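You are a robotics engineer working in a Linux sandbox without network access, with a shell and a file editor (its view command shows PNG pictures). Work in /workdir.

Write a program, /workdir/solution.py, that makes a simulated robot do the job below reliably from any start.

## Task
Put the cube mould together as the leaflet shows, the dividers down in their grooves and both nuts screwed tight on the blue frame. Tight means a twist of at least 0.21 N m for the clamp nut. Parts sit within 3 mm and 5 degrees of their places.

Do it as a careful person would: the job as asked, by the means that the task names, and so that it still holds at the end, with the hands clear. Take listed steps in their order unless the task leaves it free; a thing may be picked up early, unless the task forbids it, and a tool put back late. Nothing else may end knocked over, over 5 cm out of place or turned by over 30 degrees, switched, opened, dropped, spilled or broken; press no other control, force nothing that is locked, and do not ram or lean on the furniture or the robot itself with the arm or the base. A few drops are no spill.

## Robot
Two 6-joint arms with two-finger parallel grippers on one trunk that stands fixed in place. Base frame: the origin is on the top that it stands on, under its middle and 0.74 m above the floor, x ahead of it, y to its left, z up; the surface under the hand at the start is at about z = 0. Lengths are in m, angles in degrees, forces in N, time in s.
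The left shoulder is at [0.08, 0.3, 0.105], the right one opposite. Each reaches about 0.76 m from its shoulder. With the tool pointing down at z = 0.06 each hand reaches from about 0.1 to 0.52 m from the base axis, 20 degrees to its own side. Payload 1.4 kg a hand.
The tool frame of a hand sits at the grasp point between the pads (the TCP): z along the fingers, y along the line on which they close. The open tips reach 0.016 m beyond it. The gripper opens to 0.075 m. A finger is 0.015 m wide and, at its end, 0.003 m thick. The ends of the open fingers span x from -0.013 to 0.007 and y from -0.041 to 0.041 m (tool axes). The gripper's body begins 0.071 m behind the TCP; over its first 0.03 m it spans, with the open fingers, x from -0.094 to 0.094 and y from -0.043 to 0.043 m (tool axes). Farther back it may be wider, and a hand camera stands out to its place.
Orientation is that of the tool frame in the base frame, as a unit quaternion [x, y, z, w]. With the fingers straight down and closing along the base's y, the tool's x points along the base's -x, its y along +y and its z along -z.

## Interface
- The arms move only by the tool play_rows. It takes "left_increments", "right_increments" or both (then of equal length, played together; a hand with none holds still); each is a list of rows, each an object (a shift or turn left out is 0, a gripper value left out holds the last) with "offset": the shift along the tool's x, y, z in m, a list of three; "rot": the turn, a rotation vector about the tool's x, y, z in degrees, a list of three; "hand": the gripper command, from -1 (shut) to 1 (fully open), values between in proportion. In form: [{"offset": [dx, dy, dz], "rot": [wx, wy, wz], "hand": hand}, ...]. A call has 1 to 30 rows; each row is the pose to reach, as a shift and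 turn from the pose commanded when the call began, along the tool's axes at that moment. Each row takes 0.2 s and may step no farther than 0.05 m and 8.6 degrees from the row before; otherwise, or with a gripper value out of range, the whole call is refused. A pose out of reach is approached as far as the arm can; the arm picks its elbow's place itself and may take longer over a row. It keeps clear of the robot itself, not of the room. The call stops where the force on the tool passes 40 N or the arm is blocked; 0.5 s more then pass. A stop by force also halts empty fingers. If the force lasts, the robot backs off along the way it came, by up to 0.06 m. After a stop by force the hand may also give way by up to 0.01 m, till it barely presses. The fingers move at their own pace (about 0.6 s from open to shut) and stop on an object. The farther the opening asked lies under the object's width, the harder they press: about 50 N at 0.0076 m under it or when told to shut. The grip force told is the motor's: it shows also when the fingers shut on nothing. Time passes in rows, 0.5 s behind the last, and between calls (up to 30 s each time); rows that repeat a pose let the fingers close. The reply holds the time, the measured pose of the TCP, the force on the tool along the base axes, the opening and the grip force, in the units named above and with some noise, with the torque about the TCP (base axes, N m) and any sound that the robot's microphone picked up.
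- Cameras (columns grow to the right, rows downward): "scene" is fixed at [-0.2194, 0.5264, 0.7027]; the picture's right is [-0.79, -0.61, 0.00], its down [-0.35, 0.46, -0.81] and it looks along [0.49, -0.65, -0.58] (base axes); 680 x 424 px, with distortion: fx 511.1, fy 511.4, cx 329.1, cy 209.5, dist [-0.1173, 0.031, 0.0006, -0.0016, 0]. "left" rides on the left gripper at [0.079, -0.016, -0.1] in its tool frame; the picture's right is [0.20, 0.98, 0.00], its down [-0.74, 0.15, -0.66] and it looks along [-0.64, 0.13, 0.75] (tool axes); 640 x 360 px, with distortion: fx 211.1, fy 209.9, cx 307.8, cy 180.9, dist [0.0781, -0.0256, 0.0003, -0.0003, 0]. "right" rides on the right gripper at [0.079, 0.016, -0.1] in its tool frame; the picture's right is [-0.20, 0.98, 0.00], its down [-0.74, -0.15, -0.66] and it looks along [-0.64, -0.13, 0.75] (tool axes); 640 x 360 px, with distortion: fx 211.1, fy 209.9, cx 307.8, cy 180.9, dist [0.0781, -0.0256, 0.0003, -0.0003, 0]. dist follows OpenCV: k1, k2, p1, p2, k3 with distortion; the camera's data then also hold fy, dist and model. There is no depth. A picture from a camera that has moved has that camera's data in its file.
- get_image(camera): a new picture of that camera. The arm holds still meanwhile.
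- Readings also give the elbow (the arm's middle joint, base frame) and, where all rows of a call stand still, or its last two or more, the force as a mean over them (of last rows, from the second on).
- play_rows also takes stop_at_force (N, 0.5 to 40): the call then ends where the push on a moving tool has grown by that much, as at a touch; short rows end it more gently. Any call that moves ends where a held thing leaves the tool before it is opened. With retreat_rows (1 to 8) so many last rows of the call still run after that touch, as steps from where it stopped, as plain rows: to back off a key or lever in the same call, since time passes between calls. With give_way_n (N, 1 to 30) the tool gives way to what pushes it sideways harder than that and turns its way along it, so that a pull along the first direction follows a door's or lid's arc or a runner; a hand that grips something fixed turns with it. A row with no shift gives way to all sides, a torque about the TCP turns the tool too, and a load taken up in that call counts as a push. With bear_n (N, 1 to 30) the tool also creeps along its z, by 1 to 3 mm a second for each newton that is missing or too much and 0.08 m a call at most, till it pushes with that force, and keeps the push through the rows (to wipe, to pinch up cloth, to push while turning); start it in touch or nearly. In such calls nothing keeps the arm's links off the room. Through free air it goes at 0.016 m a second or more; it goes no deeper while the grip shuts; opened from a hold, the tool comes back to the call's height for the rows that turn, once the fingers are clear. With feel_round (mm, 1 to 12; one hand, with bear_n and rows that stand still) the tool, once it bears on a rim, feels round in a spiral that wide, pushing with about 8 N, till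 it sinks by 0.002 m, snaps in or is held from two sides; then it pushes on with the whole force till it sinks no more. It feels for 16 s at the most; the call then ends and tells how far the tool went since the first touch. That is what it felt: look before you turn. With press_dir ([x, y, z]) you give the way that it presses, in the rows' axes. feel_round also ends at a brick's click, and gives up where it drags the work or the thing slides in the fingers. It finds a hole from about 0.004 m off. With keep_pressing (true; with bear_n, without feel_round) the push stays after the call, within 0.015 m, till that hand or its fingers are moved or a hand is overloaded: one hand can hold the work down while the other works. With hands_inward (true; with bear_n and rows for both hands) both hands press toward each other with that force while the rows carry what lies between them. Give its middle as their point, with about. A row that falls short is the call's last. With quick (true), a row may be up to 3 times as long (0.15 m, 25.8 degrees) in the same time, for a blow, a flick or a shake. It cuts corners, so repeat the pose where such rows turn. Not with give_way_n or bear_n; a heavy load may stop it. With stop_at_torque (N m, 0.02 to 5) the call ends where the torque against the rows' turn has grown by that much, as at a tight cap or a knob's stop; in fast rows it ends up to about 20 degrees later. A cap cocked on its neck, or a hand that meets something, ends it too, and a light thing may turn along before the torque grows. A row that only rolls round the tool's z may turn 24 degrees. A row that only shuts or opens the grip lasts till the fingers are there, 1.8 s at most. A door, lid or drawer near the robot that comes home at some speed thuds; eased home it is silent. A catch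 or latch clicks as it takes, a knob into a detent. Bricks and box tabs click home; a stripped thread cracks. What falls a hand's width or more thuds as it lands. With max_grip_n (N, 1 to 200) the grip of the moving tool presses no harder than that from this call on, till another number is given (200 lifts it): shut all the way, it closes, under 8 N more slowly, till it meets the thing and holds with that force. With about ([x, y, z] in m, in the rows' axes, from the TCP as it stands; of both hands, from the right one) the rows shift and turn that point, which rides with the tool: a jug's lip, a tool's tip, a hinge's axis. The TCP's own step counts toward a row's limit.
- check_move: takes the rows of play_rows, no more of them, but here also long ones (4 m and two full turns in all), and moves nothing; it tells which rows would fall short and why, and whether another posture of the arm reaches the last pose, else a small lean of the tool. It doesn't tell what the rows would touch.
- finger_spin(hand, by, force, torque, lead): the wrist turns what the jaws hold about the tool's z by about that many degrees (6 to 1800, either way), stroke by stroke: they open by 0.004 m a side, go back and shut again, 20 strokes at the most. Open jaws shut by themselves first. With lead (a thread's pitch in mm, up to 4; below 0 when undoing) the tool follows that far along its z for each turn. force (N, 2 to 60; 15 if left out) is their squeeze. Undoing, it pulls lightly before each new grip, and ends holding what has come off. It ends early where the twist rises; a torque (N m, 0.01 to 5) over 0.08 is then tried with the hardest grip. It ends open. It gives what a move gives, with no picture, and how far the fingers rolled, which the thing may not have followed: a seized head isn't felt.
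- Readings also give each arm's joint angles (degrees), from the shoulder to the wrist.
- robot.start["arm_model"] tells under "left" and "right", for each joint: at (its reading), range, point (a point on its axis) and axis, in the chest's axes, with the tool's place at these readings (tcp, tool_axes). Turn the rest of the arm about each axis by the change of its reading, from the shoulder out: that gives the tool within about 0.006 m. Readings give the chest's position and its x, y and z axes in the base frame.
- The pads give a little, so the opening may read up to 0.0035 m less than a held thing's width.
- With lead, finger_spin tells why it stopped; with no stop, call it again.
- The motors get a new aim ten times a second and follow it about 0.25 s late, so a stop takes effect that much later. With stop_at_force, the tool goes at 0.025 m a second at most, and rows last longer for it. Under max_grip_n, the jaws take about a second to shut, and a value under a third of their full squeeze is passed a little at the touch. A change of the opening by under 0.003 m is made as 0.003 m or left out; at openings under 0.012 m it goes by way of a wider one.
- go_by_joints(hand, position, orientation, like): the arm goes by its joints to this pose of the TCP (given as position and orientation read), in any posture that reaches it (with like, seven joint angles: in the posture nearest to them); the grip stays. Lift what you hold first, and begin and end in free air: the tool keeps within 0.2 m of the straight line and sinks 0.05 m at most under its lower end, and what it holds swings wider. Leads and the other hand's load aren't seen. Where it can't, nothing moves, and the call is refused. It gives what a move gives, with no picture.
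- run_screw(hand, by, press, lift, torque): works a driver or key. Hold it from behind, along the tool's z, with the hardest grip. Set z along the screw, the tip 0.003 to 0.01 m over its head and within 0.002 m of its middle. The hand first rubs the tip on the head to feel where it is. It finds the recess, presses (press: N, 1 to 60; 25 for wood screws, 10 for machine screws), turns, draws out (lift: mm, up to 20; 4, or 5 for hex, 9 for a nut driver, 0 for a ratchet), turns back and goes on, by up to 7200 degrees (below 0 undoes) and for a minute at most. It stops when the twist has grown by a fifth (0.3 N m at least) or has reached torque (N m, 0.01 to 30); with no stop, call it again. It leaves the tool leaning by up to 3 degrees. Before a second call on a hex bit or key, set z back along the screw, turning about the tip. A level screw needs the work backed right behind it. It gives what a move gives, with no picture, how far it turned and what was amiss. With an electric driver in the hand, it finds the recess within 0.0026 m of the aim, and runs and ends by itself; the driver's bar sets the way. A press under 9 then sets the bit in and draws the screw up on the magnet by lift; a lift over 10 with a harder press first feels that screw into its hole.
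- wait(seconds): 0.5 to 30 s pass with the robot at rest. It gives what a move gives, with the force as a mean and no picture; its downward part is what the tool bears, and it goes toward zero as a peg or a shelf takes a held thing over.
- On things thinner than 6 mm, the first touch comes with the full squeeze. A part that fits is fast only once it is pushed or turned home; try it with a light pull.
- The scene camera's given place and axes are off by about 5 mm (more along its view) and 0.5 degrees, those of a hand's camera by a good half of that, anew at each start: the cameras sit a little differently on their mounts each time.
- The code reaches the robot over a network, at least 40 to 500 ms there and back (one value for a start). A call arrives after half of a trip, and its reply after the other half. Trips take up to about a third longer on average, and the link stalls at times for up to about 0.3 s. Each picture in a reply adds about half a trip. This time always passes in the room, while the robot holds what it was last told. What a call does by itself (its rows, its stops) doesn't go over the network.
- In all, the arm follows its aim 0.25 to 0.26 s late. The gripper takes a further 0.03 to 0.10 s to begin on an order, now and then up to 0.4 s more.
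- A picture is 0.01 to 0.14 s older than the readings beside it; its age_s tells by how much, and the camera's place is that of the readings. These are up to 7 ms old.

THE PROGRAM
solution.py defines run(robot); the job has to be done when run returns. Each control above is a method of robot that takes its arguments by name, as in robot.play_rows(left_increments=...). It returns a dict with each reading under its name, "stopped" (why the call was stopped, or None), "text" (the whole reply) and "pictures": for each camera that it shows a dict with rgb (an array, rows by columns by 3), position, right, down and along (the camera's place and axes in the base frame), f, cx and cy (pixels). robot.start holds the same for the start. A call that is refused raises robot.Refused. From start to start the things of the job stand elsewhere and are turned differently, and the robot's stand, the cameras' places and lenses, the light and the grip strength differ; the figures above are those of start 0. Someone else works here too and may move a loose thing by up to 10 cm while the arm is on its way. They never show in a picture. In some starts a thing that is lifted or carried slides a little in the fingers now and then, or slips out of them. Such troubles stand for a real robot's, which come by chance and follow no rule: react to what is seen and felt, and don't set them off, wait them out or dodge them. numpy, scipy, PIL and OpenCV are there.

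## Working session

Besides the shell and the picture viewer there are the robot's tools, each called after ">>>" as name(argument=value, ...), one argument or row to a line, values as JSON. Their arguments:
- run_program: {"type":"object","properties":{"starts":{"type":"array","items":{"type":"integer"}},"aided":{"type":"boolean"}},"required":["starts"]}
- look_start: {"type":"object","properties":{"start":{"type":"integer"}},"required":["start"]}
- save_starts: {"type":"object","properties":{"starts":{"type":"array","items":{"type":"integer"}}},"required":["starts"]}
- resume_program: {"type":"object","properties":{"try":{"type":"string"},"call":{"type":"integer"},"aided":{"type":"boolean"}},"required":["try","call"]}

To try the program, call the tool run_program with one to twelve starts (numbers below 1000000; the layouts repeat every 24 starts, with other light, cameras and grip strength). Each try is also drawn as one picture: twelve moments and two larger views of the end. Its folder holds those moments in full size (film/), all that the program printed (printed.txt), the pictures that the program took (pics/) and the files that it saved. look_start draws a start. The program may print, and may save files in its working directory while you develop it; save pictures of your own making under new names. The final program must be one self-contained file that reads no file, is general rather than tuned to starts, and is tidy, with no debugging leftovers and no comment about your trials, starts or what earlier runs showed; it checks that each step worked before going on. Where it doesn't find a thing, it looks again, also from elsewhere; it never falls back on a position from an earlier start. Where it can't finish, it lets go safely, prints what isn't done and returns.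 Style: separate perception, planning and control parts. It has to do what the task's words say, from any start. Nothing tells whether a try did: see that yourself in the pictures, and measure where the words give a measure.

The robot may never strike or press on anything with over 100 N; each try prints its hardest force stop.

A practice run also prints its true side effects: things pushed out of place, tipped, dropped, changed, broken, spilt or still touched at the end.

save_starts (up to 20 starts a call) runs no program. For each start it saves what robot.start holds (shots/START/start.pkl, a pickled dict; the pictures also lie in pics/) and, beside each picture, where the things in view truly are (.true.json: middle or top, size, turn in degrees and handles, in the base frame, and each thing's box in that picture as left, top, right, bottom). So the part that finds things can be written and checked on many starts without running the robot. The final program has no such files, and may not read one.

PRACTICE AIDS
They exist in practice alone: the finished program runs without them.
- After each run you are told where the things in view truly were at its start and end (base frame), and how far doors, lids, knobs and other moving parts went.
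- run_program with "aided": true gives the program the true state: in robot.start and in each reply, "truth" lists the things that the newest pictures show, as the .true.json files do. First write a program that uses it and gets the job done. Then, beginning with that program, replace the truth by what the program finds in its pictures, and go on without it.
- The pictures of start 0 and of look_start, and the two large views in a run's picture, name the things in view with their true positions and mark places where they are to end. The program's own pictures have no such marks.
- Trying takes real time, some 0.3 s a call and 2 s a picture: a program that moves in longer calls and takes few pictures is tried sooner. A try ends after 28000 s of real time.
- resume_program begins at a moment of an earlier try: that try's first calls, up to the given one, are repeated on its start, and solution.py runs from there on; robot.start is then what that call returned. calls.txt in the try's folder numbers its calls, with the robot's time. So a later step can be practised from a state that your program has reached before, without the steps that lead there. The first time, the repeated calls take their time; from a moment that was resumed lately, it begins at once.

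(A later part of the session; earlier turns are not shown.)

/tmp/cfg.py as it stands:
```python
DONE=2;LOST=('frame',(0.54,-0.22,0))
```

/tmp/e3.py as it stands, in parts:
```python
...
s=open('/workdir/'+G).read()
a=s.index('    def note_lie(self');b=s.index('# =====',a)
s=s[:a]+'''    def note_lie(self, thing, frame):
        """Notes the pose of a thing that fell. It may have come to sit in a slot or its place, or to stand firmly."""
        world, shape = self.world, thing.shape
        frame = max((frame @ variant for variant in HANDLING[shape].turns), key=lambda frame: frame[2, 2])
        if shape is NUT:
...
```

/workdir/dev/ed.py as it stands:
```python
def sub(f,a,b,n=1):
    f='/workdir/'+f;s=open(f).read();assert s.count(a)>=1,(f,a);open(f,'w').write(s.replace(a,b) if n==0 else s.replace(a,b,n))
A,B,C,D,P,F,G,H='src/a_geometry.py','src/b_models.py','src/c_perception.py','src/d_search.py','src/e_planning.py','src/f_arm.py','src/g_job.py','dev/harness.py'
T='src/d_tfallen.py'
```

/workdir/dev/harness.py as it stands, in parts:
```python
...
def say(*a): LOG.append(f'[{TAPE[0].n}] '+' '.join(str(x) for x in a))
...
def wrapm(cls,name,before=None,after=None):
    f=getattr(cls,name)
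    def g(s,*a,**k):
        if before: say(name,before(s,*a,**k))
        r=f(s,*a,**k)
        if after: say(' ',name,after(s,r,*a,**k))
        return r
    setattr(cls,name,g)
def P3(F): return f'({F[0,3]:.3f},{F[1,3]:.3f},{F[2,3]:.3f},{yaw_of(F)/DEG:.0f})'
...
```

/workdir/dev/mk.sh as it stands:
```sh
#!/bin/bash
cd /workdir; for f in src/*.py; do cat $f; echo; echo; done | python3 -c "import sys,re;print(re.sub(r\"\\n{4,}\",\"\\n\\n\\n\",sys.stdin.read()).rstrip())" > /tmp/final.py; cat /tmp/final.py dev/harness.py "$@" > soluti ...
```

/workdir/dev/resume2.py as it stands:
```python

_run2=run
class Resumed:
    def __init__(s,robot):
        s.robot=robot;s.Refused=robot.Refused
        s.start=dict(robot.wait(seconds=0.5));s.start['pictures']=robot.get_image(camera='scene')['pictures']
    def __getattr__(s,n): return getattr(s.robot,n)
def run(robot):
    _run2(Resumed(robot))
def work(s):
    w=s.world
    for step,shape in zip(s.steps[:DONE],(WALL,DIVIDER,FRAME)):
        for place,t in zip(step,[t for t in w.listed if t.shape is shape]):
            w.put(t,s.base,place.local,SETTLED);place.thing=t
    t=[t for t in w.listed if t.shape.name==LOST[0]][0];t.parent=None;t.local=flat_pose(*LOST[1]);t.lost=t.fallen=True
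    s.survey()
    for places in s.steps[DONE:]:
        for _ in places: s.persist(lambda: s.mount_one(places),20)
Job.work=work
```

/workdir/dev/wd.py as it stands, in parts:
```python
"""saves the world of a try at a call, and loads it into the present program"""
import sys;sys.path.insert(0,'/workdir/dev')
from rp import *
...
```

```bash
cd /workdir; grep -n "INJECT\|Trouble" runs/046_start12/log.txt | tail -30 | cut -c1-150; sed -n 300,315p runs/046_start12/calls.txt | cut -c1-150; grep -n "INJECT\|Trouble" runs/046_start23/log.txt | tail -24 | head -8 | cut -c1-150; sed -n 318,330p runs/046_start23/calls.txt | cut -c1-150; echo "DONE=2;LOST=('frame',(0.32,-0.38,0))" > /tmp/cfg.py; dev/mk.sh dev/resume2.py /tmp/cfg.py; cat dev/harness.py
```

```text
37:[48] PRINT INJECT wall (0.277,-0.128,0.072,-105)
38:[49] PRINT Trouble: the wall is no longer in the hand
147:[213] PRINT INJECT divider (0.358,-0.368,0.084,-38)
148:[214] PRINT Trouble: the divider is no longer in the hand
207:[298] PRINT INJECT frame (0.297,-0.295,0.118,-35)
208:[299] PRINT Trouble: the frame is no longer in the hand
215:[312] PRINT Trouble: no way was found to bring a frame to its place
222:[324] PRINT Trouble: no way was found to bring a frame to its place
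229:[338] PRINT Trouble: no way was found to bring a frame to its place
236:[350] PRINT Trouble: no way was found to bring a frame to its place
243:[362] PRINT Trouble: no way was found to bring a frame to its place
250:[374] PRINT Trouble: no way was found to bring a frame to its place
257:[386] PRINT Trouble: no way was found to bring a frame to its place
264:[398] PRINT Trouble: no way was found to bring a frame to its place
271:[410] PRINT Trouble: no way was found to bring a frame to its place
278:[422] PRINT Trouble: no way was found to bring a frame to its place
285:[434] PRINT Trouble: no way was found to bring a frame to its place
292:[446] PRINT Trouble: no way was found to bring a frame to its place
299:[458] PRINT Trouble: no way was found to bring a frame to its place
306:[471] PRINT Trouble: no way was found to bring a frame to its place
313:[483] PRINT Trouble: no way was found to bring a frame to its place
320:[495] PRINT Trouble: no way was found to bring a frame to its place
327:[507] PRINT Trouble: no way was found to bring a frame to its place
334:[519] PRINT Trouble: no way was found to bring a frame to its place
341:[532] PRINT Trouble: no way was found to bring a frame to its place
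300 595.7 s play_rows
301 596.9 s play_rows
302 598.0 s play_rows
303 600.7 s play_rows
304 601.0 s get_image
305 606.4 s play_rows
306 606.7 s get_image
307 609.9 s play_rows
308 610.2 s get_image
309 621.7 s play_rows
310 622.0 s get_image
311 628.5 s play_rows
312 628.8 s get_image
313 655.1 s play_rows
314 656.4 s play_rows
315 658.9 s play_rows
57:[87] PRINT Trouble: the wall is no longer in the hand
102:[164] PRINT INJECT divider (0.293,-0.348,0.126,91)
103:[165] PRINT Trouble: the divider is no longer in the hand
208:[314] PRINT INJECT frame (0.299,-0.100,0.119,85)
209:[315] PRINT Trouble: the frame is no longer in the hand
216:[328] PRINT Trouble: no way was found to bring a frame to its place
223:[341] PRINT Trouble: no way was found to bring a frame to its place
230:[353] PRINT Trouble: no way was found to bring a frame to its place
318 621.4 s play_rows
319 624.6 s play_rows
320 624.8 s get_image
321 630.6 s play_rows
322 630.9 s get_image
323 635.1 s play_rows
324 635.4 s get_image
325 646.6 s play_rows
326 646.8 s get_image
327 650.4 s play_rows
328 650.5 s get_image
329 673.6 s play_rows
330 674.9 s play_rows

# ---- development only ----
import pickle, time, traceback, zlib
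np.set_printoptions(precision=2,suppress=True,linewidth=200)
class Tape:
    def __init__(s,robot):
        s.robot=robot;s.Refused=robot.Refused;s.start=robot.start;s.log=[('start',{},robot.start)];s.truth=robot.start.get('truth');s.n=0
    def __getattr__(s,name):
        def call(**kw):
            s.n+=1
            try: rep=getattr(s.robot,name)(**kw)
            except s.Refused as e:
                s.log.append((name,kw,('refused',str(e))));raise
            s.log.append((name,kw,rep))
            if rep.get('truth'): s.truth=rep['truth']
            snd=[l for l in rep.get('text','').split('\n') if 'sound' in l or 'heard' in l]
            if snd: say('SOUND',snd)
            ln=[l for l in rep.get('text','').split('\n') if 'leant' in l or 'ramm' in l]
            if ln and not getattr(LOG,'x',0) and sum('LEANT' in l for l in LOG)<3: print('LEANT',ln[0])
            return rep
        return call
    def dump(s): pickle.dump(s.log,open('tape.pkl','wb'))
def e6(A,B):
    d=inverse(B)@A;return np.r_[d[:3,3]/MM,turn_of(d)/DEG].round(1)
LOG=[];TAPE=[None];_print=print
def say(*a): LOG.append(f'[{TAPE[0].n}] '+' '.join(str(x) for x in a))
def print(*a):
    say('PRINT',*a)
    if not str(a[0]).startswith(('Trouble','INJECT')): _print(f'[{TAPE[0].n}]',str(a[0])[:700 if 'File' in str(a[0]) else 90])
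def wrapm(cls,name,before=None,after=None):
    f=getattr(cls,name)
    def g(s,*a,**k):
        if before: say(name,before(s,*a,**k))
        r=f(s,*a,**k)
        if after: say(' ',name,after(s,r,*a,**k))
        return r
    setattr(cls,name,g)
def P3(F): return f'({F[0,3]:.3f},{F[1,3]:.3f},{F[2,3]:.3f},{yaw_of(F)/DEG:.0f})'
def ms(M): return ' '.join(f'{m.thing.shape.name}:{m.agreeing.sum()}/{len(m.edges)}' for m in M)
_spot=spot
def spot(w,v,t,guess=None):
    r=_spot(w,v,t,guess)
    if r or guess is not None: say('  spot',v.camera,t.shape.name,r and P3(w.pose(t)),r and ms([w.last.get(t)] if w.last.get(t) else []),'' if guess is None or not r else e6(w.pose(t),guess))
    return r
World.last={}
_obs=World.observe
def obs(s,v,things,widest=12):
    M=_obs(s,v,things,widest);s.lastM=M;return M
World.observe=obs
wrapm(Scout,'check_base',None,lambda s,r,v,others=(),widest=12:ms(s.world.lastM)+' '+' '.join(str(np.r_[s.world.value(t)[:3]/MM,s.world.value(t)[3:]/DEG].round(1)) for t in others))
_fl=fit_load
def fit_load(w,v,t,sigma):
    r=_fl(w,v,t,sigma);say('  load',r,ms(w.lastM),np.r_[w.value(t)[:3]/MM,w.value(t)[3:]/DEG][[0,2,4]].round(1));return r
wrapm(Scout,'search',lambda s,w:[t.shape.name for t in w],lambda s,r,w:[t.shape.name for t in s.missing])
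wrapm(Scout,'calibrate',None,lambda s,r,side:(side,(s.world.value((side,'zero'))/DEG).round(1)))
wrapm(Job,'hold',lambda s,t:f'{t.thing.shape.name} {t.grasp.side} cost {t.cost:.1f} -> {"base" if t.goal.parent else "table"} {P3(t.goal.local)} up {t.goal.local[2,:3].round(0)}')
wrapm(Job,'take_up',lambda s,t,g,v:f'{t.shape.name} {g.side} lean {tilt_of(s.world.pose(t)@v@g.tool)/DEG:.0f} at {g.tool[:3,3]/MM} width {g.pinch.width/MM:.0f} fallen {t.fallen}',lambda s,r,t,g,v:(lambda a:f'gap {a.gap} sag {a.sag[:3]/MM} F {a.force} M {a.moment}')(s.arms[g.side]))
wrapm(Job,'close_on',None,lambda s,r,a,t,g,tool:f'{r} gap {a.gap} miss {e6(a.tool,tool)}')
wrapm(Job,'hand_over',lambda s,h:f'{h.giving.side} cost {h.cost:.1f} {P3(h.frame)}',lambda s,r,h:'done')
_ff=find_fallen
def find_fallen(w,S):
    r=_ff(w,S);c=None if r is None else apply(r,S[0].shape.solids.centre)
    say('find_fallen',len(S),'none' if r is None else f'{S[0].shape.name} {(c/MM).round(0)} up {r[2,:3]} '+str([(np.array(u["centre"])*1000).round(0).tolist()+[u.get("tilt")] for u in TAPE[0].truth or [] if np.linalg.norm(u["centre"]-c)<0.03 and S[0].shape.name in u["name"]]));return r
_ms=mean_signs
def mean_signs(S,F):
    r=_ms(S,F);say('  sign',len(S),r);return r
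wrapm(Job,'work_in',None,lambda s,r,a,entry,feet,level,*x:f'{r} depth {s.depths(a,feet,level)/MM} miss {e6(s.world.pose(a.load),entry)} F {a.force}')
wrapm(Job,'press_down',None,lambda s,r,a,f:f'miss {e6(s.world.pose(a.load),f)} F {a.force}')
wrapm(Job,'put_in',None,lambda s,r,a,p:f'{p.shape.name} {e6(s.world.local_pose(p.thing),p.local)}')
wrapm(Job,'reach_for',None,lambda s,r,n:f'{r[0].side} span {4*len(r[1])-4} lean {tilt_of(r[1][0])/DEG:.0f}')
wrapm(Job,'run_down',None,lambda s,r,n,g:r)
wrapm(Job,'tighten',None,lambda s,r,n:(r,s.twists.get(n)))
_run=run
def run(robot):
    TAPE[0]=robot=Tape(robot);t0=time.process_time()
    try: _run(robot)
    except Exception: print(traceback.format_exc()[-700:])
    finally:
        say('cpu',round(time.process_time()-t0));open('log.txt','w').write('\n'.join(LOG)+'\n');robot.dump()
```

```bash
cd /workdir; python3 - <<'E'
import sys;sys.path.insert(0,'/workdir/dev')
from ed import *
sub(H,"_ff=find_fallen","""_ps=plan_shove
def plan_shove(w,t,r):
    p=_ps(w,t,r);say('SHOVE',t.shape.name,p and (p[0],P3(p[2]),P3(p[3])));return p
wrapm(Job,'shove',None,lambda s,r,t:[(a.side,P3(a.tool),a.force) for a in s.arms.values()])
_ff=find_fallen""")
E
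dev/mk.sh dev/resume2.py /tmp/cfg.py
```

```text
(no output)
```

>>> resume_program(
  try="046_start12",
  call=312,
  aided=true,
)

```text
start 12: the program ran to its end; ended at 1191 s after 199 calls; force stops 0; side effects: none; picture: runs/047_start12/film.png
truly, at the start (base frame, m): mould base middle [0.292, -0.292, 0.047], turned 145.0 degrees; grooved wall middle [0.437, 0.154, 0.025], turned 25.0 degrees; grooved wall middle [0.127, -0.005, 0.025], turned -90.0 degrees; mould divider middle [0.193, -0.473, 0.035], turned -80.0 degrees; mould divider middle [0.201, -0.516, 0.035], turned -80.0 degrees; mould divider middle [0.208, -0.559, 0.035], turned -80.0 degrees; mould divider middle [0.216, -0.603, 0.035], turned -80.0 degrees; filling frame middle [0.348, -0.646, 0.006], turned -104.0 degrees; clamp nut middle [0.335, -0.069, 0.008], turned -19.0 degrees; clamp nut middle [0.101, -0.174, 0.008], turned 20.0 degrees; leaflet middle [0.598, -0.192, 0.133], turned -93.0 degrees; divider holder middle [0.205, -0.538, 0.011], turned -80.0 degrees
truly, at the end (base frame, m): mould base middle [0.292, -0.292, 0.047], turned 145.0 degrees; grooved wall middle [0.311, -0.265, 0.037], turned -35.0 degrees; grooved wall middle [0.273, -0.319, 0.037], turned 145.0 degrees; mould divider middle [0.269, -0.276, 0.037], turned -35.0 degrees; mould divider middle [0.315, -0.308, 0.037], turned -35.0 degrees; mould divider middle [0.36, -0.341, 0.037], turned -35.0 degrees; mould divider middle [0.223, -0.244, 0.037], turned -35.0 degrees; filling frame middle [0.291, -0.292, 0.068], turned -35.0 degrees; clamp nut middle [0.194, -0.223, 0.09], turned 7.0 degrees; clamp nut middle [0.39, -0.362, 0.09], turned 86.0 degrees; divider holder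 middle [0.205, -0.537, 0.011], turned -80.0 degrees
[197] Not done: a nut is not tight; a nut is not tight
```

```bash
cd /workdir; grep -n -A28 "no way" runs/047_start12/log.txt | cut -c1-190 | head -60; echo "DONE=2;LOST=('frame',(0.36,-0.15,0))" > /tmp/cfg.py; dev/mk.sh dev/resume2.py /tmp/cfg.py
```

```text
30:[86] PRINT Trouble: no way was found to bring a frame to its place
31-[86] search []
32-[86]   search []
33-[95]   sign 3 [0.86 0.86]
34-[95] find_fallen 3 frame [ 324. -375.   40.] up [-0.   -0.92  0.39] [[314.0, -382.0, 40.0, 65]]
35-[99]   sign 5 [0.86 0.86]
36-[99] find_fallen 5 frame [ 324. -374.   40.] up [0.   0.92 0.39] [[314.0, -382.0, 40.0, 65]]
37-[99] SHOVE frame ('right', '(0.230,-0.288,0.086,128)', '(0.253,-0.373,0.086,128)')
38-[105]   shove [('left', '(0.251,0.319,0.186,-174)', array([-0.5,  1.3, -1.9])), ('right', '(0.251,-0.359,0.129,127)', array([ 0.4,  0. , -1.3]))]
39:[105] PRINT Trouble: no way was found to bring a frame to its place
40-[107] search []
41-[107]   search []
42-[115]   sign 3 [0.87 0.87]
43-[115] find_fallen 3 frame [ 321. -409.   16.] up [ 0.    0.24 -0.97] [[311.0, -414.0, 17.0, 16]]
44-[119]   sign 5 [0.88 0.88]
45-[119] find_fallen 5 frame [ 320. -409.   17.] up [0.   0.27 0.96] [[311.0, -414.0, 17.0, 16]]
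46-[119] hold frame right cost 0.4 -> base (0.000,0.000,0.062,0) up [0. 0. 1.]
47-[119] take_up frame right lean 16 at [ 3.  33.  17.5] width 16 fallen True
48-[121]   sign 1 [0.87 0.87]
49-[128]   close_on True gap 0.016 miss [-1.4 -2.2 -1.8  0.9 -1.1  0. ]
50-[130]   take_up gap 0.016 sag [-0.25  2.55  6.95] F [-0.1  0.4 -4.6] M [-0.11  0.09 -0.01]
51-[132]   load True frame:173/175 [-0.3 -0.1 -0.2]
52-[132]   check_base base:0/0 wall:88/88 wall:45/46 divider:0/0 divider:57/57 divider:52/52 divider:19/21 
53-[136]   load True frame:175/176 [-0.2 -0.3 -0.2]
54-[136]   check_base base:0/0 wall:88/88 wall:10/40 divider:0/0 divider:55/55 divider:48/48 divider:13/14 
55-[139]   work_in True depth [5.83 6.09] miss [ 0.1 -0.7 -0.5 -0.1 -0.1 -0.1] F [ 1.1  0.2 -3.5]
56-[140]   load True frame:174/175 [-0.2 -0.5 -0.2]
57-[140]   check_base base:0/0 wall:83/87 wall:14/36 divider:0/0 divider:56/57 divider:46/46 divider:9/10 
58-[141]   work_in True depth [6.89] miss [-0.4 -0.4  0.1 -0.1 -0.2  0.1] F [ 0.2  1.2 -2.6]
59-[142]   work_in True depth [6.31] miss [-0.3 -0.3  0.7 -0.1 -0.3  0.1] F [ 0.3  0.3 -2.4]
60-[143]   press_down miss [-0.3  0.   0.6  0.1 -0.4  0.1] F [ 1.4 -0.2  5.9]
61-[147]   check_base frame:213/213 base:53/53 frame:213/213 wall:0/0 wall:0/0 divider:0/0 divider:48/48 divider:36/36 divider:0/4 [-0.3 -0.3  0.8 -0.8  0.1 -0. ]
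62-[147]   check_base base:54/54 frame:212/213 wall:0/0 wall:0/0 divider:0/0 divider:48/48 divider:36/36 divider:0/4 
63-[147]   put_in frame [ 0.  -0.3  0.3 -0.2  0.  -0. ]
64-[147] search []
65-[147]   search []
66-[147] hold nut right cost 0.1 -> base (-0.120,0.000,0.082,0) up [0. 0. 1.]
67-[147] take_up nut right lean 6 at [-2.98  0.   19.69] width 29 fallen False
```

>>> resume_program(
  try="046_start23",
  call=328,
  aided=true,
)

```text
start 23: the program ran to its end; ended at 2249 s after 828 calls; force stops 0; side effects: none; picture: runs/048_start23/film.png
truly, at the start (base frame, m): mould base middle [0.297, -0.093, 0.047], turned -94.0 degrees; grooved wall middle [0.413, 0.283, 0.025], turned -135.0 degrees; grooved wall middle [0.162, -0.097, 0.025], turned 87.0 degrees; mould divider middle [0.2, -0.328, 0.035], turned -67.0 degrees; mould divider middle [0.217, -0.368, 0.035], turned -67.0 degrees; mould divider middle [0.234, -0.409, 0.035], turned -67.0 degrees; mould divider middle [0.252, -0.449, 0.035], turned -67.0 degrees; filling frame middle [0.437, -0.36, 0.006], turned -95.0 degrees; clamp nut middle [0.42, 0.034, 0.008], turned 173.0 degrees; clamp nut middle [0.417, -0.018, 0.008], turned 163.0 degrees; divider holder middle [0.226, -0.388, 0.011], turned -67.0 degrees; leaflet middle [0.606, -0.096, 0.133], turned -90.0 degrees
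truly, at the end (base frame, m): mould base middle [0.297, -0.093, 0.047], turned -94.0 degrees; grooved wall middle [0.33, -0.095, 0.037], turned -94.0 degrees; grooved wall middle [0.264, -0.09, 0.037], turned 86.0 degrees; mould divider middle [0.291, -0.177, 0.037], turned -94.0 degrees; mould divider middle [0.295, -0.121, 0.037], turned -95.0 degrees; mould divider middle [0.304, -0.009, 0.037], turned -94.0 degrees; mould divider middle [0.3, -0.065, 0.037], turned -94.0 degrees; filling frame middle [0.297, -0.092, 0.068], turned -95.0 degrees; clamp nut middle [0.306, 0.027, 0.09], turned 31.0 degrees; clamp nut middle [0.288, -0.212, 0.082], turned 55.0 degrees; divider holder middle [0.226, -0.388, 0.011], turned -67.0 degrees
[825] Giving up: the nut does not sit in its place
[826] Not done: a nut is not in its place; a nut is not tight
```

```bash
cd /workdir; grep -n -A14 "SHOVE" runs/048_start23/log.txt | cut -c1-170 | head -30; grep -n "Trouble" runs/048_start23/log.txt | cut -c1-100 | head -30; grep -n -m1 -A62 "hold nut" runs/048_start23/log.txt | cut -c1-230
```

```text
38:[63] SHOVE frame ('right', '(0.345,0.009,0.050,180)', '(0.387,-0.065,0.050,180)')
39-[72]   shove [('left', '(0.170,0.467,0.185,-124)', array([ 1.1,  0.7, -0.1])), ('right', '(0.384,-0.052,0.100,180)', array([-0.3, -1.7, -1. ]))]
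40-[72] PRINT Trouble: no way was found to bring a frame to its place
41-[74] search []
42-[74]   search []
43-[82]   sign 3 [0.85 0.85]
44-[82] find_fallen 3 frame [ 369. -156.   15.] up [0.01 0.12 0.99] [[375.0, -151.0, 14.0, 11]]
45-[86]   sign 5 [0.8 0.8]
46-[86] find_fallen 5 frame [ 369. -156.   14.] up [0.   0.15 0.99] [[375.0, -151.0, 14.0, 11]]
47-[86] hold frame right cost 0.3 -> base (0.000,0.000,0.062,0) up [0. 0. 1.]
48-[86] take_up frame right lean 9 at [ 3.  33.  17.5] width 16 fallen True
49-[88]   sign 1 [0.4 0.4]
50-[95]   close_on True gap 0.0156 miss [ 1.5  1.2 -1.3  0.2 -0.   0. ]
51-[97]   take_up gap 0.0156 sag [-6.13 -2.48  7.26] F [ 1.7  0.6 -3.4] M [-0.05 -0.12  0.03]
52-[100]   load True frame:157/171 [0.1 1.1 0.4]
31:[51] PRINT Trouble: no way was found to bring a frame to its place
40:[72] PRINT Trouble: no way was found to bring a frame to its place
72:[129] PRINT Trouble: the right arm was stopped: stopped in row 6 (right hand): the held thing lef
96:[172] PRINT Trouble: the nut does not sit in its place
135:[228] PRINT Trouble: the nut does not sit in its place
155:[256] PRINT Trouble: the nut does not sit in its place
174:[285] PRINT Trouble: the nut does not sit in its place
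194:[315] PRINT Trouble: the nut does not sit in its place
213:[342] PRINT Trouble: the nut does not sit in its place
232:[374] PRINT Trouble: the nut does not sit in its place
259:[418] PRINT Trouble: the nut does not sit in its place
279:[446] PRINT Trouble: the nut does not sit in its place
299:[475] PRINT Trouble: the nut does not sit in its place
326:[519] PRINT Trouble: the nut does not sit in its place
346:[550] PRINT Trouble: the nut does not sit in its place
366:[580] PRINT Trouble: the nut does not sit in its place
386:[611] PRINT Trouble: the nut does not sit in its place
405:[641] PRINT Trouble: the nut does not sit in its place
425:[671] PRINT Trouble: the nut does not sit in its place
445:[703] PRINT Trouble: the nut does not sit in its place
465:[732] PRINT Trouble: the nut does not sit in its place
485:[760] PRINT Trouble: the nut does not sit in its place
505:[794] PRINT Trouble: the nut does not sit in its place
525:[823] PRINT Trouble: the nut does not sit in its place
67:[118] hold nut right cost 0.0 -> base (-0.120,0.000,0.082,0) up [0. 0. 1.]
68-[118] take_up nut right lean 0 at [-3.  0. 20.] width 29 fallen False
69-[120]   spot right nut (0.420,-0.020,0.000,0)  [ 7.3  1.3  0.   0.  -0.   0. ]
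70-[126]   close_on True gap 0.0286 miss [ 0.2  1.   1.  -0.3  0.1 -0.2]
71-[128]   take_up gap 0.0286 sag [-0.39 -0.39  1.43] F [ 1.4  1.  -0.4] M [ 0.01 -0.01  0.03]
72-[129] PRINT Trouble: the right arm was stopped: stopped in row 6 (right hand): the held thing left the tool; the commanded pose is now the measured one
73-[131] search []
74-[131]   search []
75-[139]   sign 3 [1.15 0.82]
76-[139] find_fallen 3 nut [ 367. -127.    8.] up [-0. -0. -1.] [[374.0, -122.0, 8.0, 180]]
77-[143]   sign 5 [1.15 0.74]
78-[143] find_fallen 5 nut [ 366. -127.    8.] up [ 0.   -0.01  1.  ] [[374.0, -122.0, 8.0, 180]]
79-[145]   spot right nut (0.366,-0.130,-0.000,148)  [-1.7  2.9 -0.  -0.  -0.  -0. ]
80-[145] hold nut right cost 0.0 -> base (-0.120,0.000,0.082,0) up [0. 0. 1.]
81-[145] take_up nut right lean 0 at [-3.  0. 20.] width 29 fallen False
82-[147]   spot right nut (0.362,-0.126,-0.000,148)  [ 5.1 -1.8 -0.   0.   0.   0. ]
83-[153]   close_on True gap 0.0288 miss [ 0.6  0.4  0.9  0.2  0.2 -0.1]
84-[155]   take_up gap 0.0288 sag [1.36 0.4  3.66] F [-0.5  0.  -1.8] M [ 0.03 -0.03  0.01]
85-[157]   load True nut:20/25 [-1.4  3.4  0.2]
86-[157]   check_base base:84/87 frame:96/100 wall:13/15 wall:9/10 divider:0/0 divider:21/22 divider:14/16 divider:0/6 
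87-[161]   load True nut:18/25 [-1.5  3.3  0.8]
88-[161]   check_base base:79/83 frame:85/88 wall:14/16 wall:9/9 divider:0/0 divider:23/25 divider:16/19 divider:0/0 
89-[164]   work_in True depth [5.5 5.5] miss [-2.   0.3  0.  -0.   0.3  0.4] F [ 0.3  0.6 -0.4]
90-[165]   load True nut:18/25 [-1.7  3.5  1.1]
91-[165]   check_base base:79/80 frame:55/65 wall:15/17 wall:11/11 divider:0/0 divider:28/28 divider:12/21 divider:0/0 
92-[166]   press_down miss [-1.9  0.4 -3.7 -0.  -0.   0.3] F [0.  1.6 1.7]
93-[170]   check_base nut:41/41 base:75/79 frame:138/150 wall:14/16 wall:11/11 nut:41/41 divider:0/0 divider:33/37 divider:26/36 divider:0/16 [ -0.6   0.3 -11.2  -0.7   0.9   0. ]
94-[172]   check_base nut:37/40 base:92/92 frame:237/237 wall:10/10 wall:17/17 nut:37/40 divider:0/0 divider:31/31 divider:21/21 divider:0/4 [-0.3  0.7 -8.  -1.5 -1.7  0. ]
95-[172]   check_base nut:37/40 base:92/92 frame:237/237 wall:10/10 wall:17/17 nut:37/40 divider:0/0 divider:31/31 divider:21/21 divider:0/4 [-0.3  0.7 -8.  -1.5 -1.7  0. ]
96-[172] PRINT Trouble: the nut does not sit in its place
97-[174] search []
98-[174]   search []
99-[174] hold nut right cost 0.2 -> base (0.120,0.000,0.082,0) up [0. 0. 1.]
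100-[174] take_up nut right lean 6 at [-2.98  0.   20.31] width 29 fallen False
101-[176]   spot right nut (0.414,0.029,0.000,0)  [-1.5 -1.2  0.   0.  -0.   0. ]
102-[181]   close_on True gap 0.0288 miss [-0.2 -0.3 -1.2  0.  -0.2  0.1]
103-[183]   take_up gap 0.0288 sag [-0.89 -0.16  0.42] F [-0.9 -0.2 -0.9] M [ 0.04  0.   -0.01]
104-[186]   load True nut:25/28 [-0.  -0.6 -0. ]
105-[186]   check_base base:42/42 frame:184/246 wall:0/0 wall:12/14 nut:0/0 divider:17/18 divider:43/44 divider:43/44 divider:0/0 
106-[190]   load True nut:25/28 [ 0.1 -0.8  0. ]
107-[190]   check_base base:40/40 frame:192/244 wall:0/0 wall:9/11 nut:0/0 divider:17/19 divider:43/44 divider:43/44 divider:0/0 
108-[192]   work_in True depth [3.01 3.01] miss [0.7 0.6 2.5 0.1 0.  0.3] F [ 1.9  0.2 -0.8]
109-[193]   load True nut:23/28 [ 0.1 -0.9  0.1]
110-[193]   check_base base:41/41 frame:186/222 wall:0/0 wall:12/12 nut:0/0 divider:18/20 divider:43/44 divider:42/44 divider:0/0 
111-[194]   work_in True depth [4.1] miss [ 0.2  0.1  2.9 -0.  -0.1  0.1] F [2.  1.9 0.9]
112-[195]   press_down miss [ 0.5 -0.1 -0.6 -0.5 -0.4  0.2] F [1.7 3.2 4.3]
113-[199]   check_base nut:40/41 base:41/41 frame:207/254 wall:0/0 wall:10/11 nut:0/0 nut:40/41 divider:17/19 divider:44/46 divider:43/44 divider:0/0 [-0.4  0.   0.2 -0.4  0.9  0. ]
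114-[199]   check_base base:41/41 frame:206/254 wall:0/0 wall:10/11 nut:0/0 nut:40/42 divider:17/19 divider:45/46 divider:43/44 divider:0/0 
115-[199]   put_in nut [-0.2  0.1  0.  -0.   0.   0. ]
116-[199] search []
117-[199]   search []
118-[199] hold nut right cost 0.4 -> base (-0.120,0.000,0.082,0) up [0. 0. 1.]
119-[199] take_up nut right lean 2 at [-3.  0. 20.] width 29 fallen False
120-[201]   check_base nut:41/41 base:29/29 frame:165/166 wall:28/34 wall:48/48 nut:41/41 nut:0/0 divider:0/0 divider:40/44 divider:0/2 divider:0/0 [  1.1   1.  -10.2  -1.2  -1.3  -0.1]
121-[206]   close_on True gap 0.0286 miss [-0.  -0.2 -0.9  0.1 -0.2  0.2]
122-[208]   take_up gap 0.0286 sag [ 0.85 -0.65  2.05] F [-0.1  0.4 -0.3] M [ 0.03  0.   -0.06]
123-[210]   load True nut:20/25 [-0.3  0.6  0.2]
124-[210]   check_base base:80/86 frame:104/104 wall:16/16 wall:11/13 nut:0/0 divider:0/0 divider:21/21 divider:15/18 divider:0/5 
125-[213]   load True nut:20/25 [-0.5  0.7  0.4]
126-[213]   check_base base:76/84 frame:84/84 wall:16/16 wall:18/18 nut:0/0 divider:0/0 divider:23/25 divider:19/20 divider:0/0 
127-[216]   work_in True depth [0.91 0.91] miss [-0.1 -0.1  4.6 -0.3 -0.   0.1] F [1.  1.4 4.8]
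128-[217]   load True nut:19/25 [-0.5  0.7  0.8]
129-[217]   check_base base:78/83 frame:74/76 wall:17/17 wall:23/24 nut:0/0 divider:0/0 divider:26/26 divider:13/22 divider:0/0 
```

```bash
cd /workdir; cat src/d_tfallen.py; sed -n 175,368p src/c_perception.py
```

```text
# ======================================================================================
# Perception: a thing that has fallen and may lie in any way
# ======================================================================================

LEVELS = (0.0, 0.009, 0.02, 0.035, 0.055, 0.09)
DIRECTIONS = unit(np.random.default_rng(0).normal(size=(400, 3)))
# Each round of the search: poses kept, steps, tries in a step, longest move, points on the thing, blur.
ROUNDS = ((120, 10, 6, 0.014, 100, 2.5), (30, 15, 10, 0.007, 250, 1.5), (8, 25, 16, 0.003, 700, 0.7))


@functools.cache
def skin(shape, count):
    """Points spread evenly over a thing, their normals as long as their areas, and the DIRECTIONS they show from."""
    hulls = [ConvexHull(body) for body in shape.solids.bodies]
    corners = np.vstack([hull.points[hull.simplices] for hull in hulls])
    areas = np.linalg.norm(np.cross(corners[:, 1] - corners[:, 0], corners[:, 2] - corners[:, 0]), axis=1) / 2
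    marks = (np.arange(count) + 0.5) / count * areas.sum()
    faces = np.searchsorted(areas.cumsum(), marks)
    out, across = np.sqrt((areas.cumsum()[faces] - marks) / areas[faces]), np.arange(count) * 0.618034 % 1
    points = np.einsum("ni,nij->nj", np.c_[1 - out, out * (1 - across), out * across], corners[faces])
    normals = np.vstack([hull.equations[:, :3] for hull in hulls])[faces]
    shown = np.array([~shape.solids.hide(points + normals * 0.1 * MM, direction, 0.0) for direction in DIRECTIONS])
    return points, normals * areas.sum() / count, shown


class Sight(Overview):
    """What one picture tells of a thing near a place.

    There are two images of signs, for the faces that mirror the ceiling and for the others. A sign is
    positive where such a face would explain what no known thing does, and negative where it cannot be.
    """

    def __init__(self, world, view, thing, place):
        super().__init__(world, view)
        self.shape = shape = thing.shape
        spots, light = self.spots(0.0), view.colours.mean(2)
        colour = COLOURS[shape]
        unlike = [thing] + [other for other in world.things if COLOURS.get(other.shape, colour) != colour]
        near = (world.table.distance(spots) < -0.015) & (np.hypot(*(spots - place).T[:2]) < 0.2 + shape.solids.radius)
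        above = self.spots(WALL_TOP + 4 * MM)
        on_frame = world.hidden(view, self.eye, above, [thing], 0)
        on_frame &= ~world.hidden(view, self.eye, above, unlike, 2.5 * MM)
        unexplained = self.image(near & (on_frame | ~world.hidden(view, self.eye, spots, unlike, 2.5 * MM)))
        upper = lower = np.where(self.kinds & colour, unexplained, view.glare - 1.0)
        if shape is WALL:
            lower = -1.0 * ((self.kinds == WOOD) & (light > 0.8))
        if shape is NUT:
            dark, shade = np.float32(self.kinds == DARK), np.log(light + 0.03)
            shade -= cv2.GaussianBlur(shade * dark, (0, 0), 5) / (cv2.GaussianBlur(dark, (0, 0), 5) + 1e-3)
            upper, lower = (upper + sign * np.clip(8 * shade, -2, 2) * dark * self.image(near) for sign in (1, -1))
        self.cover = self.image(np.max([np.where(world.hidden(view, self.eye, self.spots(level), [thing]), level, -0.01)
                                        for level in LEVELS], axis=0))
        signs = np.float32(np.dstack([upper, lower]))
        self.blurred = functools.cache(lambda blur: np.dstack([cv2.GaussianBlur(signs, (0, 0), blur), self.cover]))

    def support(self, frames, count, blur):
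        """For each pose, three sums over the thing's pixels: of the sign that fits, of both signs' mean, and of 1."""
        points, normals, shown = skin(self.shape, count)
        relative = inverse(self.eye) @ frames
        seen = points @ relative[:, :3, :3].swapaxes(1, 2) + relative[:, None, :3, 3]
        normals = normals @ relative[:, :3, :3].swapaxes(1, 2)
        pixels = self.view.project(seen.reshape(-1, 3)).reshape(len(frames), -1, 2).astype(np.float32)
        upper, lower, cover = cv2.remap(self.blurred(blur), pixels, None, cv2.INTER_LINEAR,
                                        borderValue=(0, 0, 1)).transpose(2, 0, 1)
        up, slant = self.eye[2, :3], -np.einsum("fni,fni->fn", seen, normals)
        towards = -np.einsum("fi,fij->fj", seen.mean(1), relative[:, :3, :3])
        areas = np.maximum(slant, 0) / np.maximum(seen[..., 2], 0.05) ** 3 * self.view.focal.prod()
        areas *= shown[(towards @ DIRECTIONS.T).argmax(1)] & (seen @ up + self.eye[2, 3] > cover)
        skyward = seen @ up + 2 * slant * (normals @ up) / (normals[0, 0] @ normals[0, 0]) > 0
        if self.shape is NUT:
            skyward &= np.hypot(*points.T[:2]) > STUD_RADIUS
        return np.array([(areas * signs).sum(1) for signs in (np.where(skyward, upper, lower), (upper + lower) / 2, 1)])

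    def guesses(self, random, count):
        """Poses that put some point of the thing on a positive sign; half of them lie square to the table."""
        rows, columns = np.nonzero((self.blurred(2.5)[..., :2].max(2) > 0.4) & (self.cover < 0.8 * LEVELS[-1]))
        if not len(rows):
            return np.zeros((0, 4, 4))
        pixels = random.choice(np.c_[columns, rows], count)
        rays = self.view.rays(pixels) @ self.eye[:3, :3].T
        heights = np.maximum(self.cover[pixels[:, 1], pixels[:, 0]], 0) + 0.07 * random.random(count) ** 2
        spots = self.eye[:3, 3] + rays * ((heights - self.eye[2, 3]) / rays[:, 2])[:, None]
        tilts = Rotation.create_group("O")[random.integers(0, 24, count)]
        tilts = Rotation.from_rotvec(random.normal(0, 0.4, (count, 3)) * random.integers(0, 2, (count, 1))) * tilts
        turns = Rotation.from_rotvec(np.outer(random.uniform(-np.pi, np.pi, count), Z)) * tilts
        frames = np.tile(np.eye(4), (count, 1, 1))
        frames[:, :3, :3] = turns.as_matrix()
        frames[:, :3, 3] = spots - turns.apply(random.choice(skin(self.shape, 100)[0], count))
        return frames


def above_table(shape, frames):
    frames[:, 2, 3] -= np.minimum((frames[:, 2, :3] @ shape.solids.corners.T).min(1) + frames[:, 2, 3], 0)
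    return frames


def jiggled(shape, frames, longest, random):
    """The poses, each moved a little along or about some of the thing's own axes."""
    moves = random.normal(size=(len(frames), 6)) * (random.random((len(frames), 6)) < 0.5)
    moves *= longest * random.uniform(0.1, 1, (len(frames), 1)) / 2
    half = shape.solids.high - shape.solids.centre
    steps = np.tile(np.eye(4), (len(frames), 1, 1))
    steps[:, :3, :3] = Rotation.from_rotvec(1.5 * moves[:, 3:] / np.sqrt(half @ half - half ** 2)).as_matrix()
    steps[:, :3, 3] = moves[:, :3] + shape.solids.centre - steps[:, :3, :3] @ shape.solids.centre
    return above_table(shape, frames @ steps)


def squared(shape, frame):
    """The pose tilted so that its steepest axis is upright."""
    steepest = frame[:3, np.abs(frame[2, :3]).argmax()]
    tilt = Rotation.align_vectors(Z * np.sign(steepest[2]), steepest)[0].as_rotvec()
    return nudge(np.r_[0, 0, 0, tilt], apply(frame, shape.solids.centre)) @ frame


def rested(world, shape, frame):
    """The pose moved a little up or down till it just rests on something, and how far it then is from resting."""
    blockers = [(thing.shape.solids, inverse(world.pose(thing))) for thing in world.things]

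    def misfit(height):
        rows = moved_balls(raised(frame, height), shape.balls)
        gaps = [solids.clearance(moved_balls(local, rows), FAR) for solids, local in blockers]
        return abs(min(rows[:, 2].min(), *gaps))
    height = min(np.arange(-4, 4.1, 0.5) * MM, key=lambda height: misfit(height) + 0.3 * abs(height))
    return raised(frame, height), misfit(height) + 0.3 * abs(height)


def mean_signs(sights, frame):
    """How far the pictures speak for a pose (positive) or against it (negative), with and without the shading."""
    *signs, area = sum(sight.support(frame[None], *ROUNDS[-1][-2:])[:, 0] for sight in sights)
    return np.divide(signs, max(area, 500))


def find_fallen(world, sights):
    """The pose that best explains the pictures, or None if none does so well. A square lie is the likelier."""
    if len(sights) < 2:
        return None
    shape, random = sights[0].shape, np.random.default_rng(0)
    frames = above_table(shape, np.vstack([np.eye(4)[None]] + [sight.guesses(random, 3000) for sight in sights]))
    for kept, steps, tries, longest, *detail in ROUNDS:
        def rate(poses):
            square = np.abs(poses[:, 2, :3]).max(1) > np.cos(0.5 * DEG)
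            prior = 1 + square * (0.2 if shape is NUT else 0.02) - 0.08 * (shape is WALL) * (poses[:, 2, 2] < -0.7)
            return prior * sum(sight.support(poses, *detail)[0] for sight in sights)
        frames = frames[np.argsort(-rate(frames))[:kept]]
        best = [frame @ flip for frame in frames[:kept // 4] for flip in shape.half_turns()]
        frames = above_table(shape, np.vstack([frames, best, [squared(shape, frame) for frame in best]]))
        for _ in range(steps):
            trials = jiggled(shape, np.repeat(frames, tries, axis=0), longest, random).reshape(-1, tries, 4, 4)
            trials[:, 0] = frames
            frames = trials[np.arange(len(frames)), rate(trials.reshape(-1, 4, 4)).reshape(-1, tries).argmax(1)]
    rests, misfits = zip(*(rested(world, shape, frame) for frame in frames))
    best = np.argmax(rate(frames) * (1 - np.minimum(misfits, 0.006) / 0.04))
    enough = (0.85, 0.4) if shape is NUT else (0.22, np.inf)
    return rests[best] if (mean_signs(sights, frames[best]) > enough).any() else None

    def load(self, side):
        """The thing in a hand, or None."""
        return next((thing for thing in self.things if thing.parent == side), None)

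    def family(self, thing):
        return [member for member in self.listed if member.root is thing]

    def add(self, shape):
        """Lists a thing that has yet to be found."""
        self.listed.append(Thing(shape))
        self.reset(self.listed[-1], spread(1, 1))
        return self.listed[-1]

    def put(self, thing, parent, local, sigma):
        """Notes anew where a thing is, relative to its parent."""
        thing.parent, thing.local, thing.lost = parent, local, False
        thing.pivot = np.zeros(3) if parent in SIDES else apply(local, thing.shape.solids.centre) * (1, 1, 0)
        thing.pivot[2] = 0 if parent in SIDES else apply(local, thing.shape.solids.corners)[:, 2].min()
        self.reset(thing, sigma)
        return thing

    def snapshot(self):
        return self.error.copy(), self.covariance.copy(), [dict(vars(thing)) for thing in self.listed]

    def restore(self, snapshot):
        self.error, self.covariance = snapshot[0].copy(), snapshot[1].copy()
        for thing, state in zip(self.listed, snapshot[2]):
            vars(thing).update(state)

    def note_joints(self, side, joints):
        """The play of a joint is forgotten as the joint moves on."""
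        travel = np.abs(joints - self.joints.get(side, joints))
        keep = np.exp(-np.minimum(travel / (4 * DEG), 0.25) - np.linalg.norm(travel) / (40 * DEG))
        self.fade((side, "play"), keep, ARM_ERRORS["play"] * np.sqrt(1 - keep ** 2))
        self.joints[side] = joints

    def view(self, camera, picture):
        wood = wood_colour(picture["rgb"])
        self.wood[camera] = self.wood.get(camera, np.array([180.0, 150.0, 105.0])) if wood is None else wood
        view = View(camera, picture, self.wood[camera], self.gaps.get(camera))
        if camera in SIDES:
            view.joints = arm_joints(camera, view.told @ inverse(MOUNT[camera]))
            self.note_joints(camera, view.joints)
        return view

    def true_frames(self, side, joints):
        """Where the arm's joints and tool really are when the motors read these angles."""
        foot = nudge(self.value((side, "foot")), FOOT[side])
        angles = joints + self.value((side, "zero")) + self.value((side, "play"))
        return [foot @ frame for frame in arm_frames(side, angles)]

    def joints_for(self, side, tool):
        """The motor angles that really bring the tool to this pose, or None."""
        angles = arm_joints(side, inverse(nudge(self.value((side, "foot")), FOOT[side])) @ tool)
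        return None if angles is None else angles - self.value((side, "zero")) - self.value((side, "play"))

    def pose(self, item):
        """The pose of a tool (by its side) or a thing."""
        return self.locate(item)[0]

    def local_pose(self, thing):
        return nudge(self.value(thing), thing.pivot) @ thing.local

    def locate(self, item):
        """The pose of a tool or a thing, and its twist per unit of each error."""
        if item is None:
            return np.eye(4), np.zeros((6, len(self.error)))
        if item in SIDES:
            slope = np.zeros((6, len(self.error)))
            *frames, tool = self.true_frames(item, self.joints[item])
            axes = np.array([frame[:3, :3] @ axis for frame, axis in zip(frames, JOINT_AXES)])
            screws = np.c_[np.cross([frame[:3, 3] for frame in frames], axes), axes].T
            slope[:, self.slots[item, "zero"]] = slope[:, self.slots[item, "play"]] = screws
            slope[:, self.slots[item, "foot"]] = twists(np.eye(3), FOOT[item])
            return tool, slope
        parent, slope = self.locate(item.parent)
        slope[:, self.slots[item]] = twists(parent[:3, :3], apply(parent, item.pivot + self.value(item)[:3]))
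        return parent @ self.local_pose(item), slope

    def doubt(self, thing, side):
        """The standard deviation of a thing's place as an arm has it, in the worst direction."""
        frame, slope = self.locate(thing)
        slope = slope - self.locate(side)[1]
        slope[:, self.slots[side, "play"]] = 0
        slope = slope[:3] + np.cross(slope[3:].T, frame[:3, 3]).T
        return np.sqrt(np.linalg.eigvalsh(slope @ self.covariance @ slope.T)[-1])

    def locate_camera(self, view):
        if view.camera in SIDES:
            tool, slope = self.locate(view.camera)
            block, told = (view.camera, "mount"), tool @ MOUNT[view.camera]
        else:
            block, told, slope = "scene", view.told, np.zeros((6, len(self.error)))
        camera = told @ nudge(self.value(block))
        slope[:, self.slots[block]] = twists(camera[:3, :3], camera[:3, 3])
        return camera, slope

    def hidden(self, view, eye, points, ignored=(), margin=1.2 * MM):
        """Which points are hidden from the eye by the robot or by a known thing."""
        blockers = [(thing.shape.solids, self.pose(thing), margin) for thing in self.things if thing not in ignored]
        blockers += [(solids, np.eye(4), margin + 5 * MM) for solids in BODY]
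        hidden = np.zeros(len(points), bool)
        for side in SIDES:
            frames = self.true_frames(side, self.joints[side])
            rows = arm_balls(frames)
            if side == view.camera or self.load(side):
                blockers += [(FINGER, frames[-1] @ finger, margin + 0.6 * MM)
                             for finger in finger_poses(self.gaps[side])]
                blockers += [(PALM, frames[-1], margin + 2 * MM)]
                rows = rows[:UPPER_ARM_BALLS] if side == view.camera else link_balls(frames)
            hidden |= balls_hide(rows + (0, 0, 0, margin + 6 * MM), points, eye[:3, 3])
        sights = unit(points - eye[:3, 3])
        for solids, frame, margin in blockers:
            towards = apply(frame, solids.centre) - eye[:3, 3]
            near = (np.linalg.norm(np.cross(sights, towards), axis=1) < solids.radius + 2 * margin) & ~hidden
            if near.any():
                local = inverse(frame)
                hidden[near] = solids.hide(apply(local, points[near]), apply(local, eye[:3, 3]), margin)
        return hidden

    def visible_edges(self, view, thing, edges):
        """Those of a thing's edge samples that should show in the picture, thinned to the picture's grain."""
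        camera, frame = self.locate_camera(view)[0], self.pose(thing)
        eye = apply(inverse(frame), camera[:3, 3])
        sight = unit(eye - edges[:, :3])
        face, flank = (sight * edges[:, 6:9]).sum(1), (sight * edges[:, 9:12]).sum(1)
        edges = edges[np.choose(edges[:, 13].astype(int), [face * flank < 0, face > 0.12, True])]
        pixels = view.project(apply(inverse(camera) @ frame, edges[:, :3]))
        _, first = np.unique((pixels // 2) @ (1, 4096) + edges[:, 12] / 8, return_index=True)
        edges = edges[first[view.contains(pixels[first])]]
        if thing is self.fingers:
            return edges
        edges = edges[~thing.shape.solids.hide(edges[:, :3], eye, -0.4 * MM)]
        in_front = edges[:, :3] + 3 * MM * unit(eye - edges[:, :3])
        return edges[~self.hidden(view, camera, apply(frame, in_front), [thing])]

    def linearise(self, view, thing, edges, normals=None):
        """Expected pixels of edge samples, their outward normals, and how they move with the errors."""
        (camera, camera_slope), (frame, thing_slope) = self.locate_camera(view), self.locate(thing)
        relative = inverse(camera) @ frame
        points = apply(relative, edges[:, :3])
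        pixels = view.project(points)
        rates = np.stack([view.project(points + axis * 1e-5) - pixels for axis in np.eye(3)], axis=2) / 1e-5
        if normals is None:
            def seen(directions):
                return np.einsum("nij,nj->ni", rates, directions @ relative[:3, :3].T)
            normals = unit(seen(edges[:, 3:6]))[:, ::-1] * (1, -1)
            outward = edges[:, 9:12] + edges[:, 6:9] * (edges[:, 13:14] == OUTLINE)
            normals *= np.where((seen(outward) * normals).sum(1) < 0, -1, 1)[:, None]
        pull = np.einsum("ni,nij->nj", normals, rates) @ camera[:3, :3].T
        slope = np.c_[pull, np.cross(apply(frame, edges[:, :3]), pull)] @ (thing_slope - camera_slope)
        fringe = self.slots[view.camera, "fringe"][edges[:, 12].astype(int)]
        slope[np.arange(len(edges)), fringe] = 1
        return pixels + normals * self.error[fringe, None], normals, slope

    def observe_fingers(self, view):
        """Finds out how the camera sits on its hand from the open fingers in its picture."""
        self.fingers.shape = fingers_shape(view.gap)
        self.observe(view, [self.put(self.fingers, view.camera, np.eye(4), spread(0.15, 0.1))])

    def match(self, view, thing, limit):
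        edges = self.visible_edges(view, thing, thing.shape.plain_edges if limit > 4 else thing.shape.edges)
        pixels, normals, slope = self.linearise(view, thing, edges)
        reach = np.clip(3 * np.sqrt(((slope @ self.covariance) * slope).sum(1)) + 1, 2, limit)
        offsets, strength = np.zeros((2, len(edges)))
        for tint in np.unique(edges[:, 12]).astype(int):
            chosen = edges[:, 12] == tint
            offsets[chosen], strength[chosen] = view.find_edges(TINT_NAMES[tint], pixels[chosen], normals[chosen],
                                                                reach[chosen])
        return Match(thing, edges, normals, pixels + normals * offsets[:, None], strength)

    def observe(self, view, things, widest=12):
        """Fits the things' edges to a picture, from coarse to fine, and updates the whole estimate."""
        prior, information = self.error.copy(), np.linalg.inv(self.covariance)
        for limit in [limit for limit in SEARCH_STEPS if limit <= widest]:
            matches = [self.match(view, thing, limit) for thing in things]
            for tolerance in (limit / 2, limit / 4, max(limit / 8, 0.4)):
                normal, gradient = information.copy(), information @ (prior - self.error)
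                for match in matches:
                    pixels, _, slope = self.linearise(view, match.thing, match.edges, match.normals)
                    match.misses = ((match.found - pixels) * match.normals).sum(1)
                    weights = np.clip(match.strength / EDGE_STRENGTH - 0.7, 0, 2) / 2
                    weights *= (1 + (match.misses / tolerance / 1.5) ** 2) ** -2
                    weights /= (1 + weights.sum() / 80) * max(EDGE_NOISE, limit / 10) ** 2
                    common = weights / (weights.sum() + EDGE_SWELL ** -2)
                    normal += slope.T @ ((slope - common @ slope) * weights[:, None])
                    gradient += slope.T @ ((match.misses - common @ match.misses) * weights)
                self.error = self.error + np.linalg.solve(normal, gradient)
        self.covariance = np.linalg.inv(normal)
        self.covariance = (self.covariance + self.covariance.T) / 2
        return matches
```

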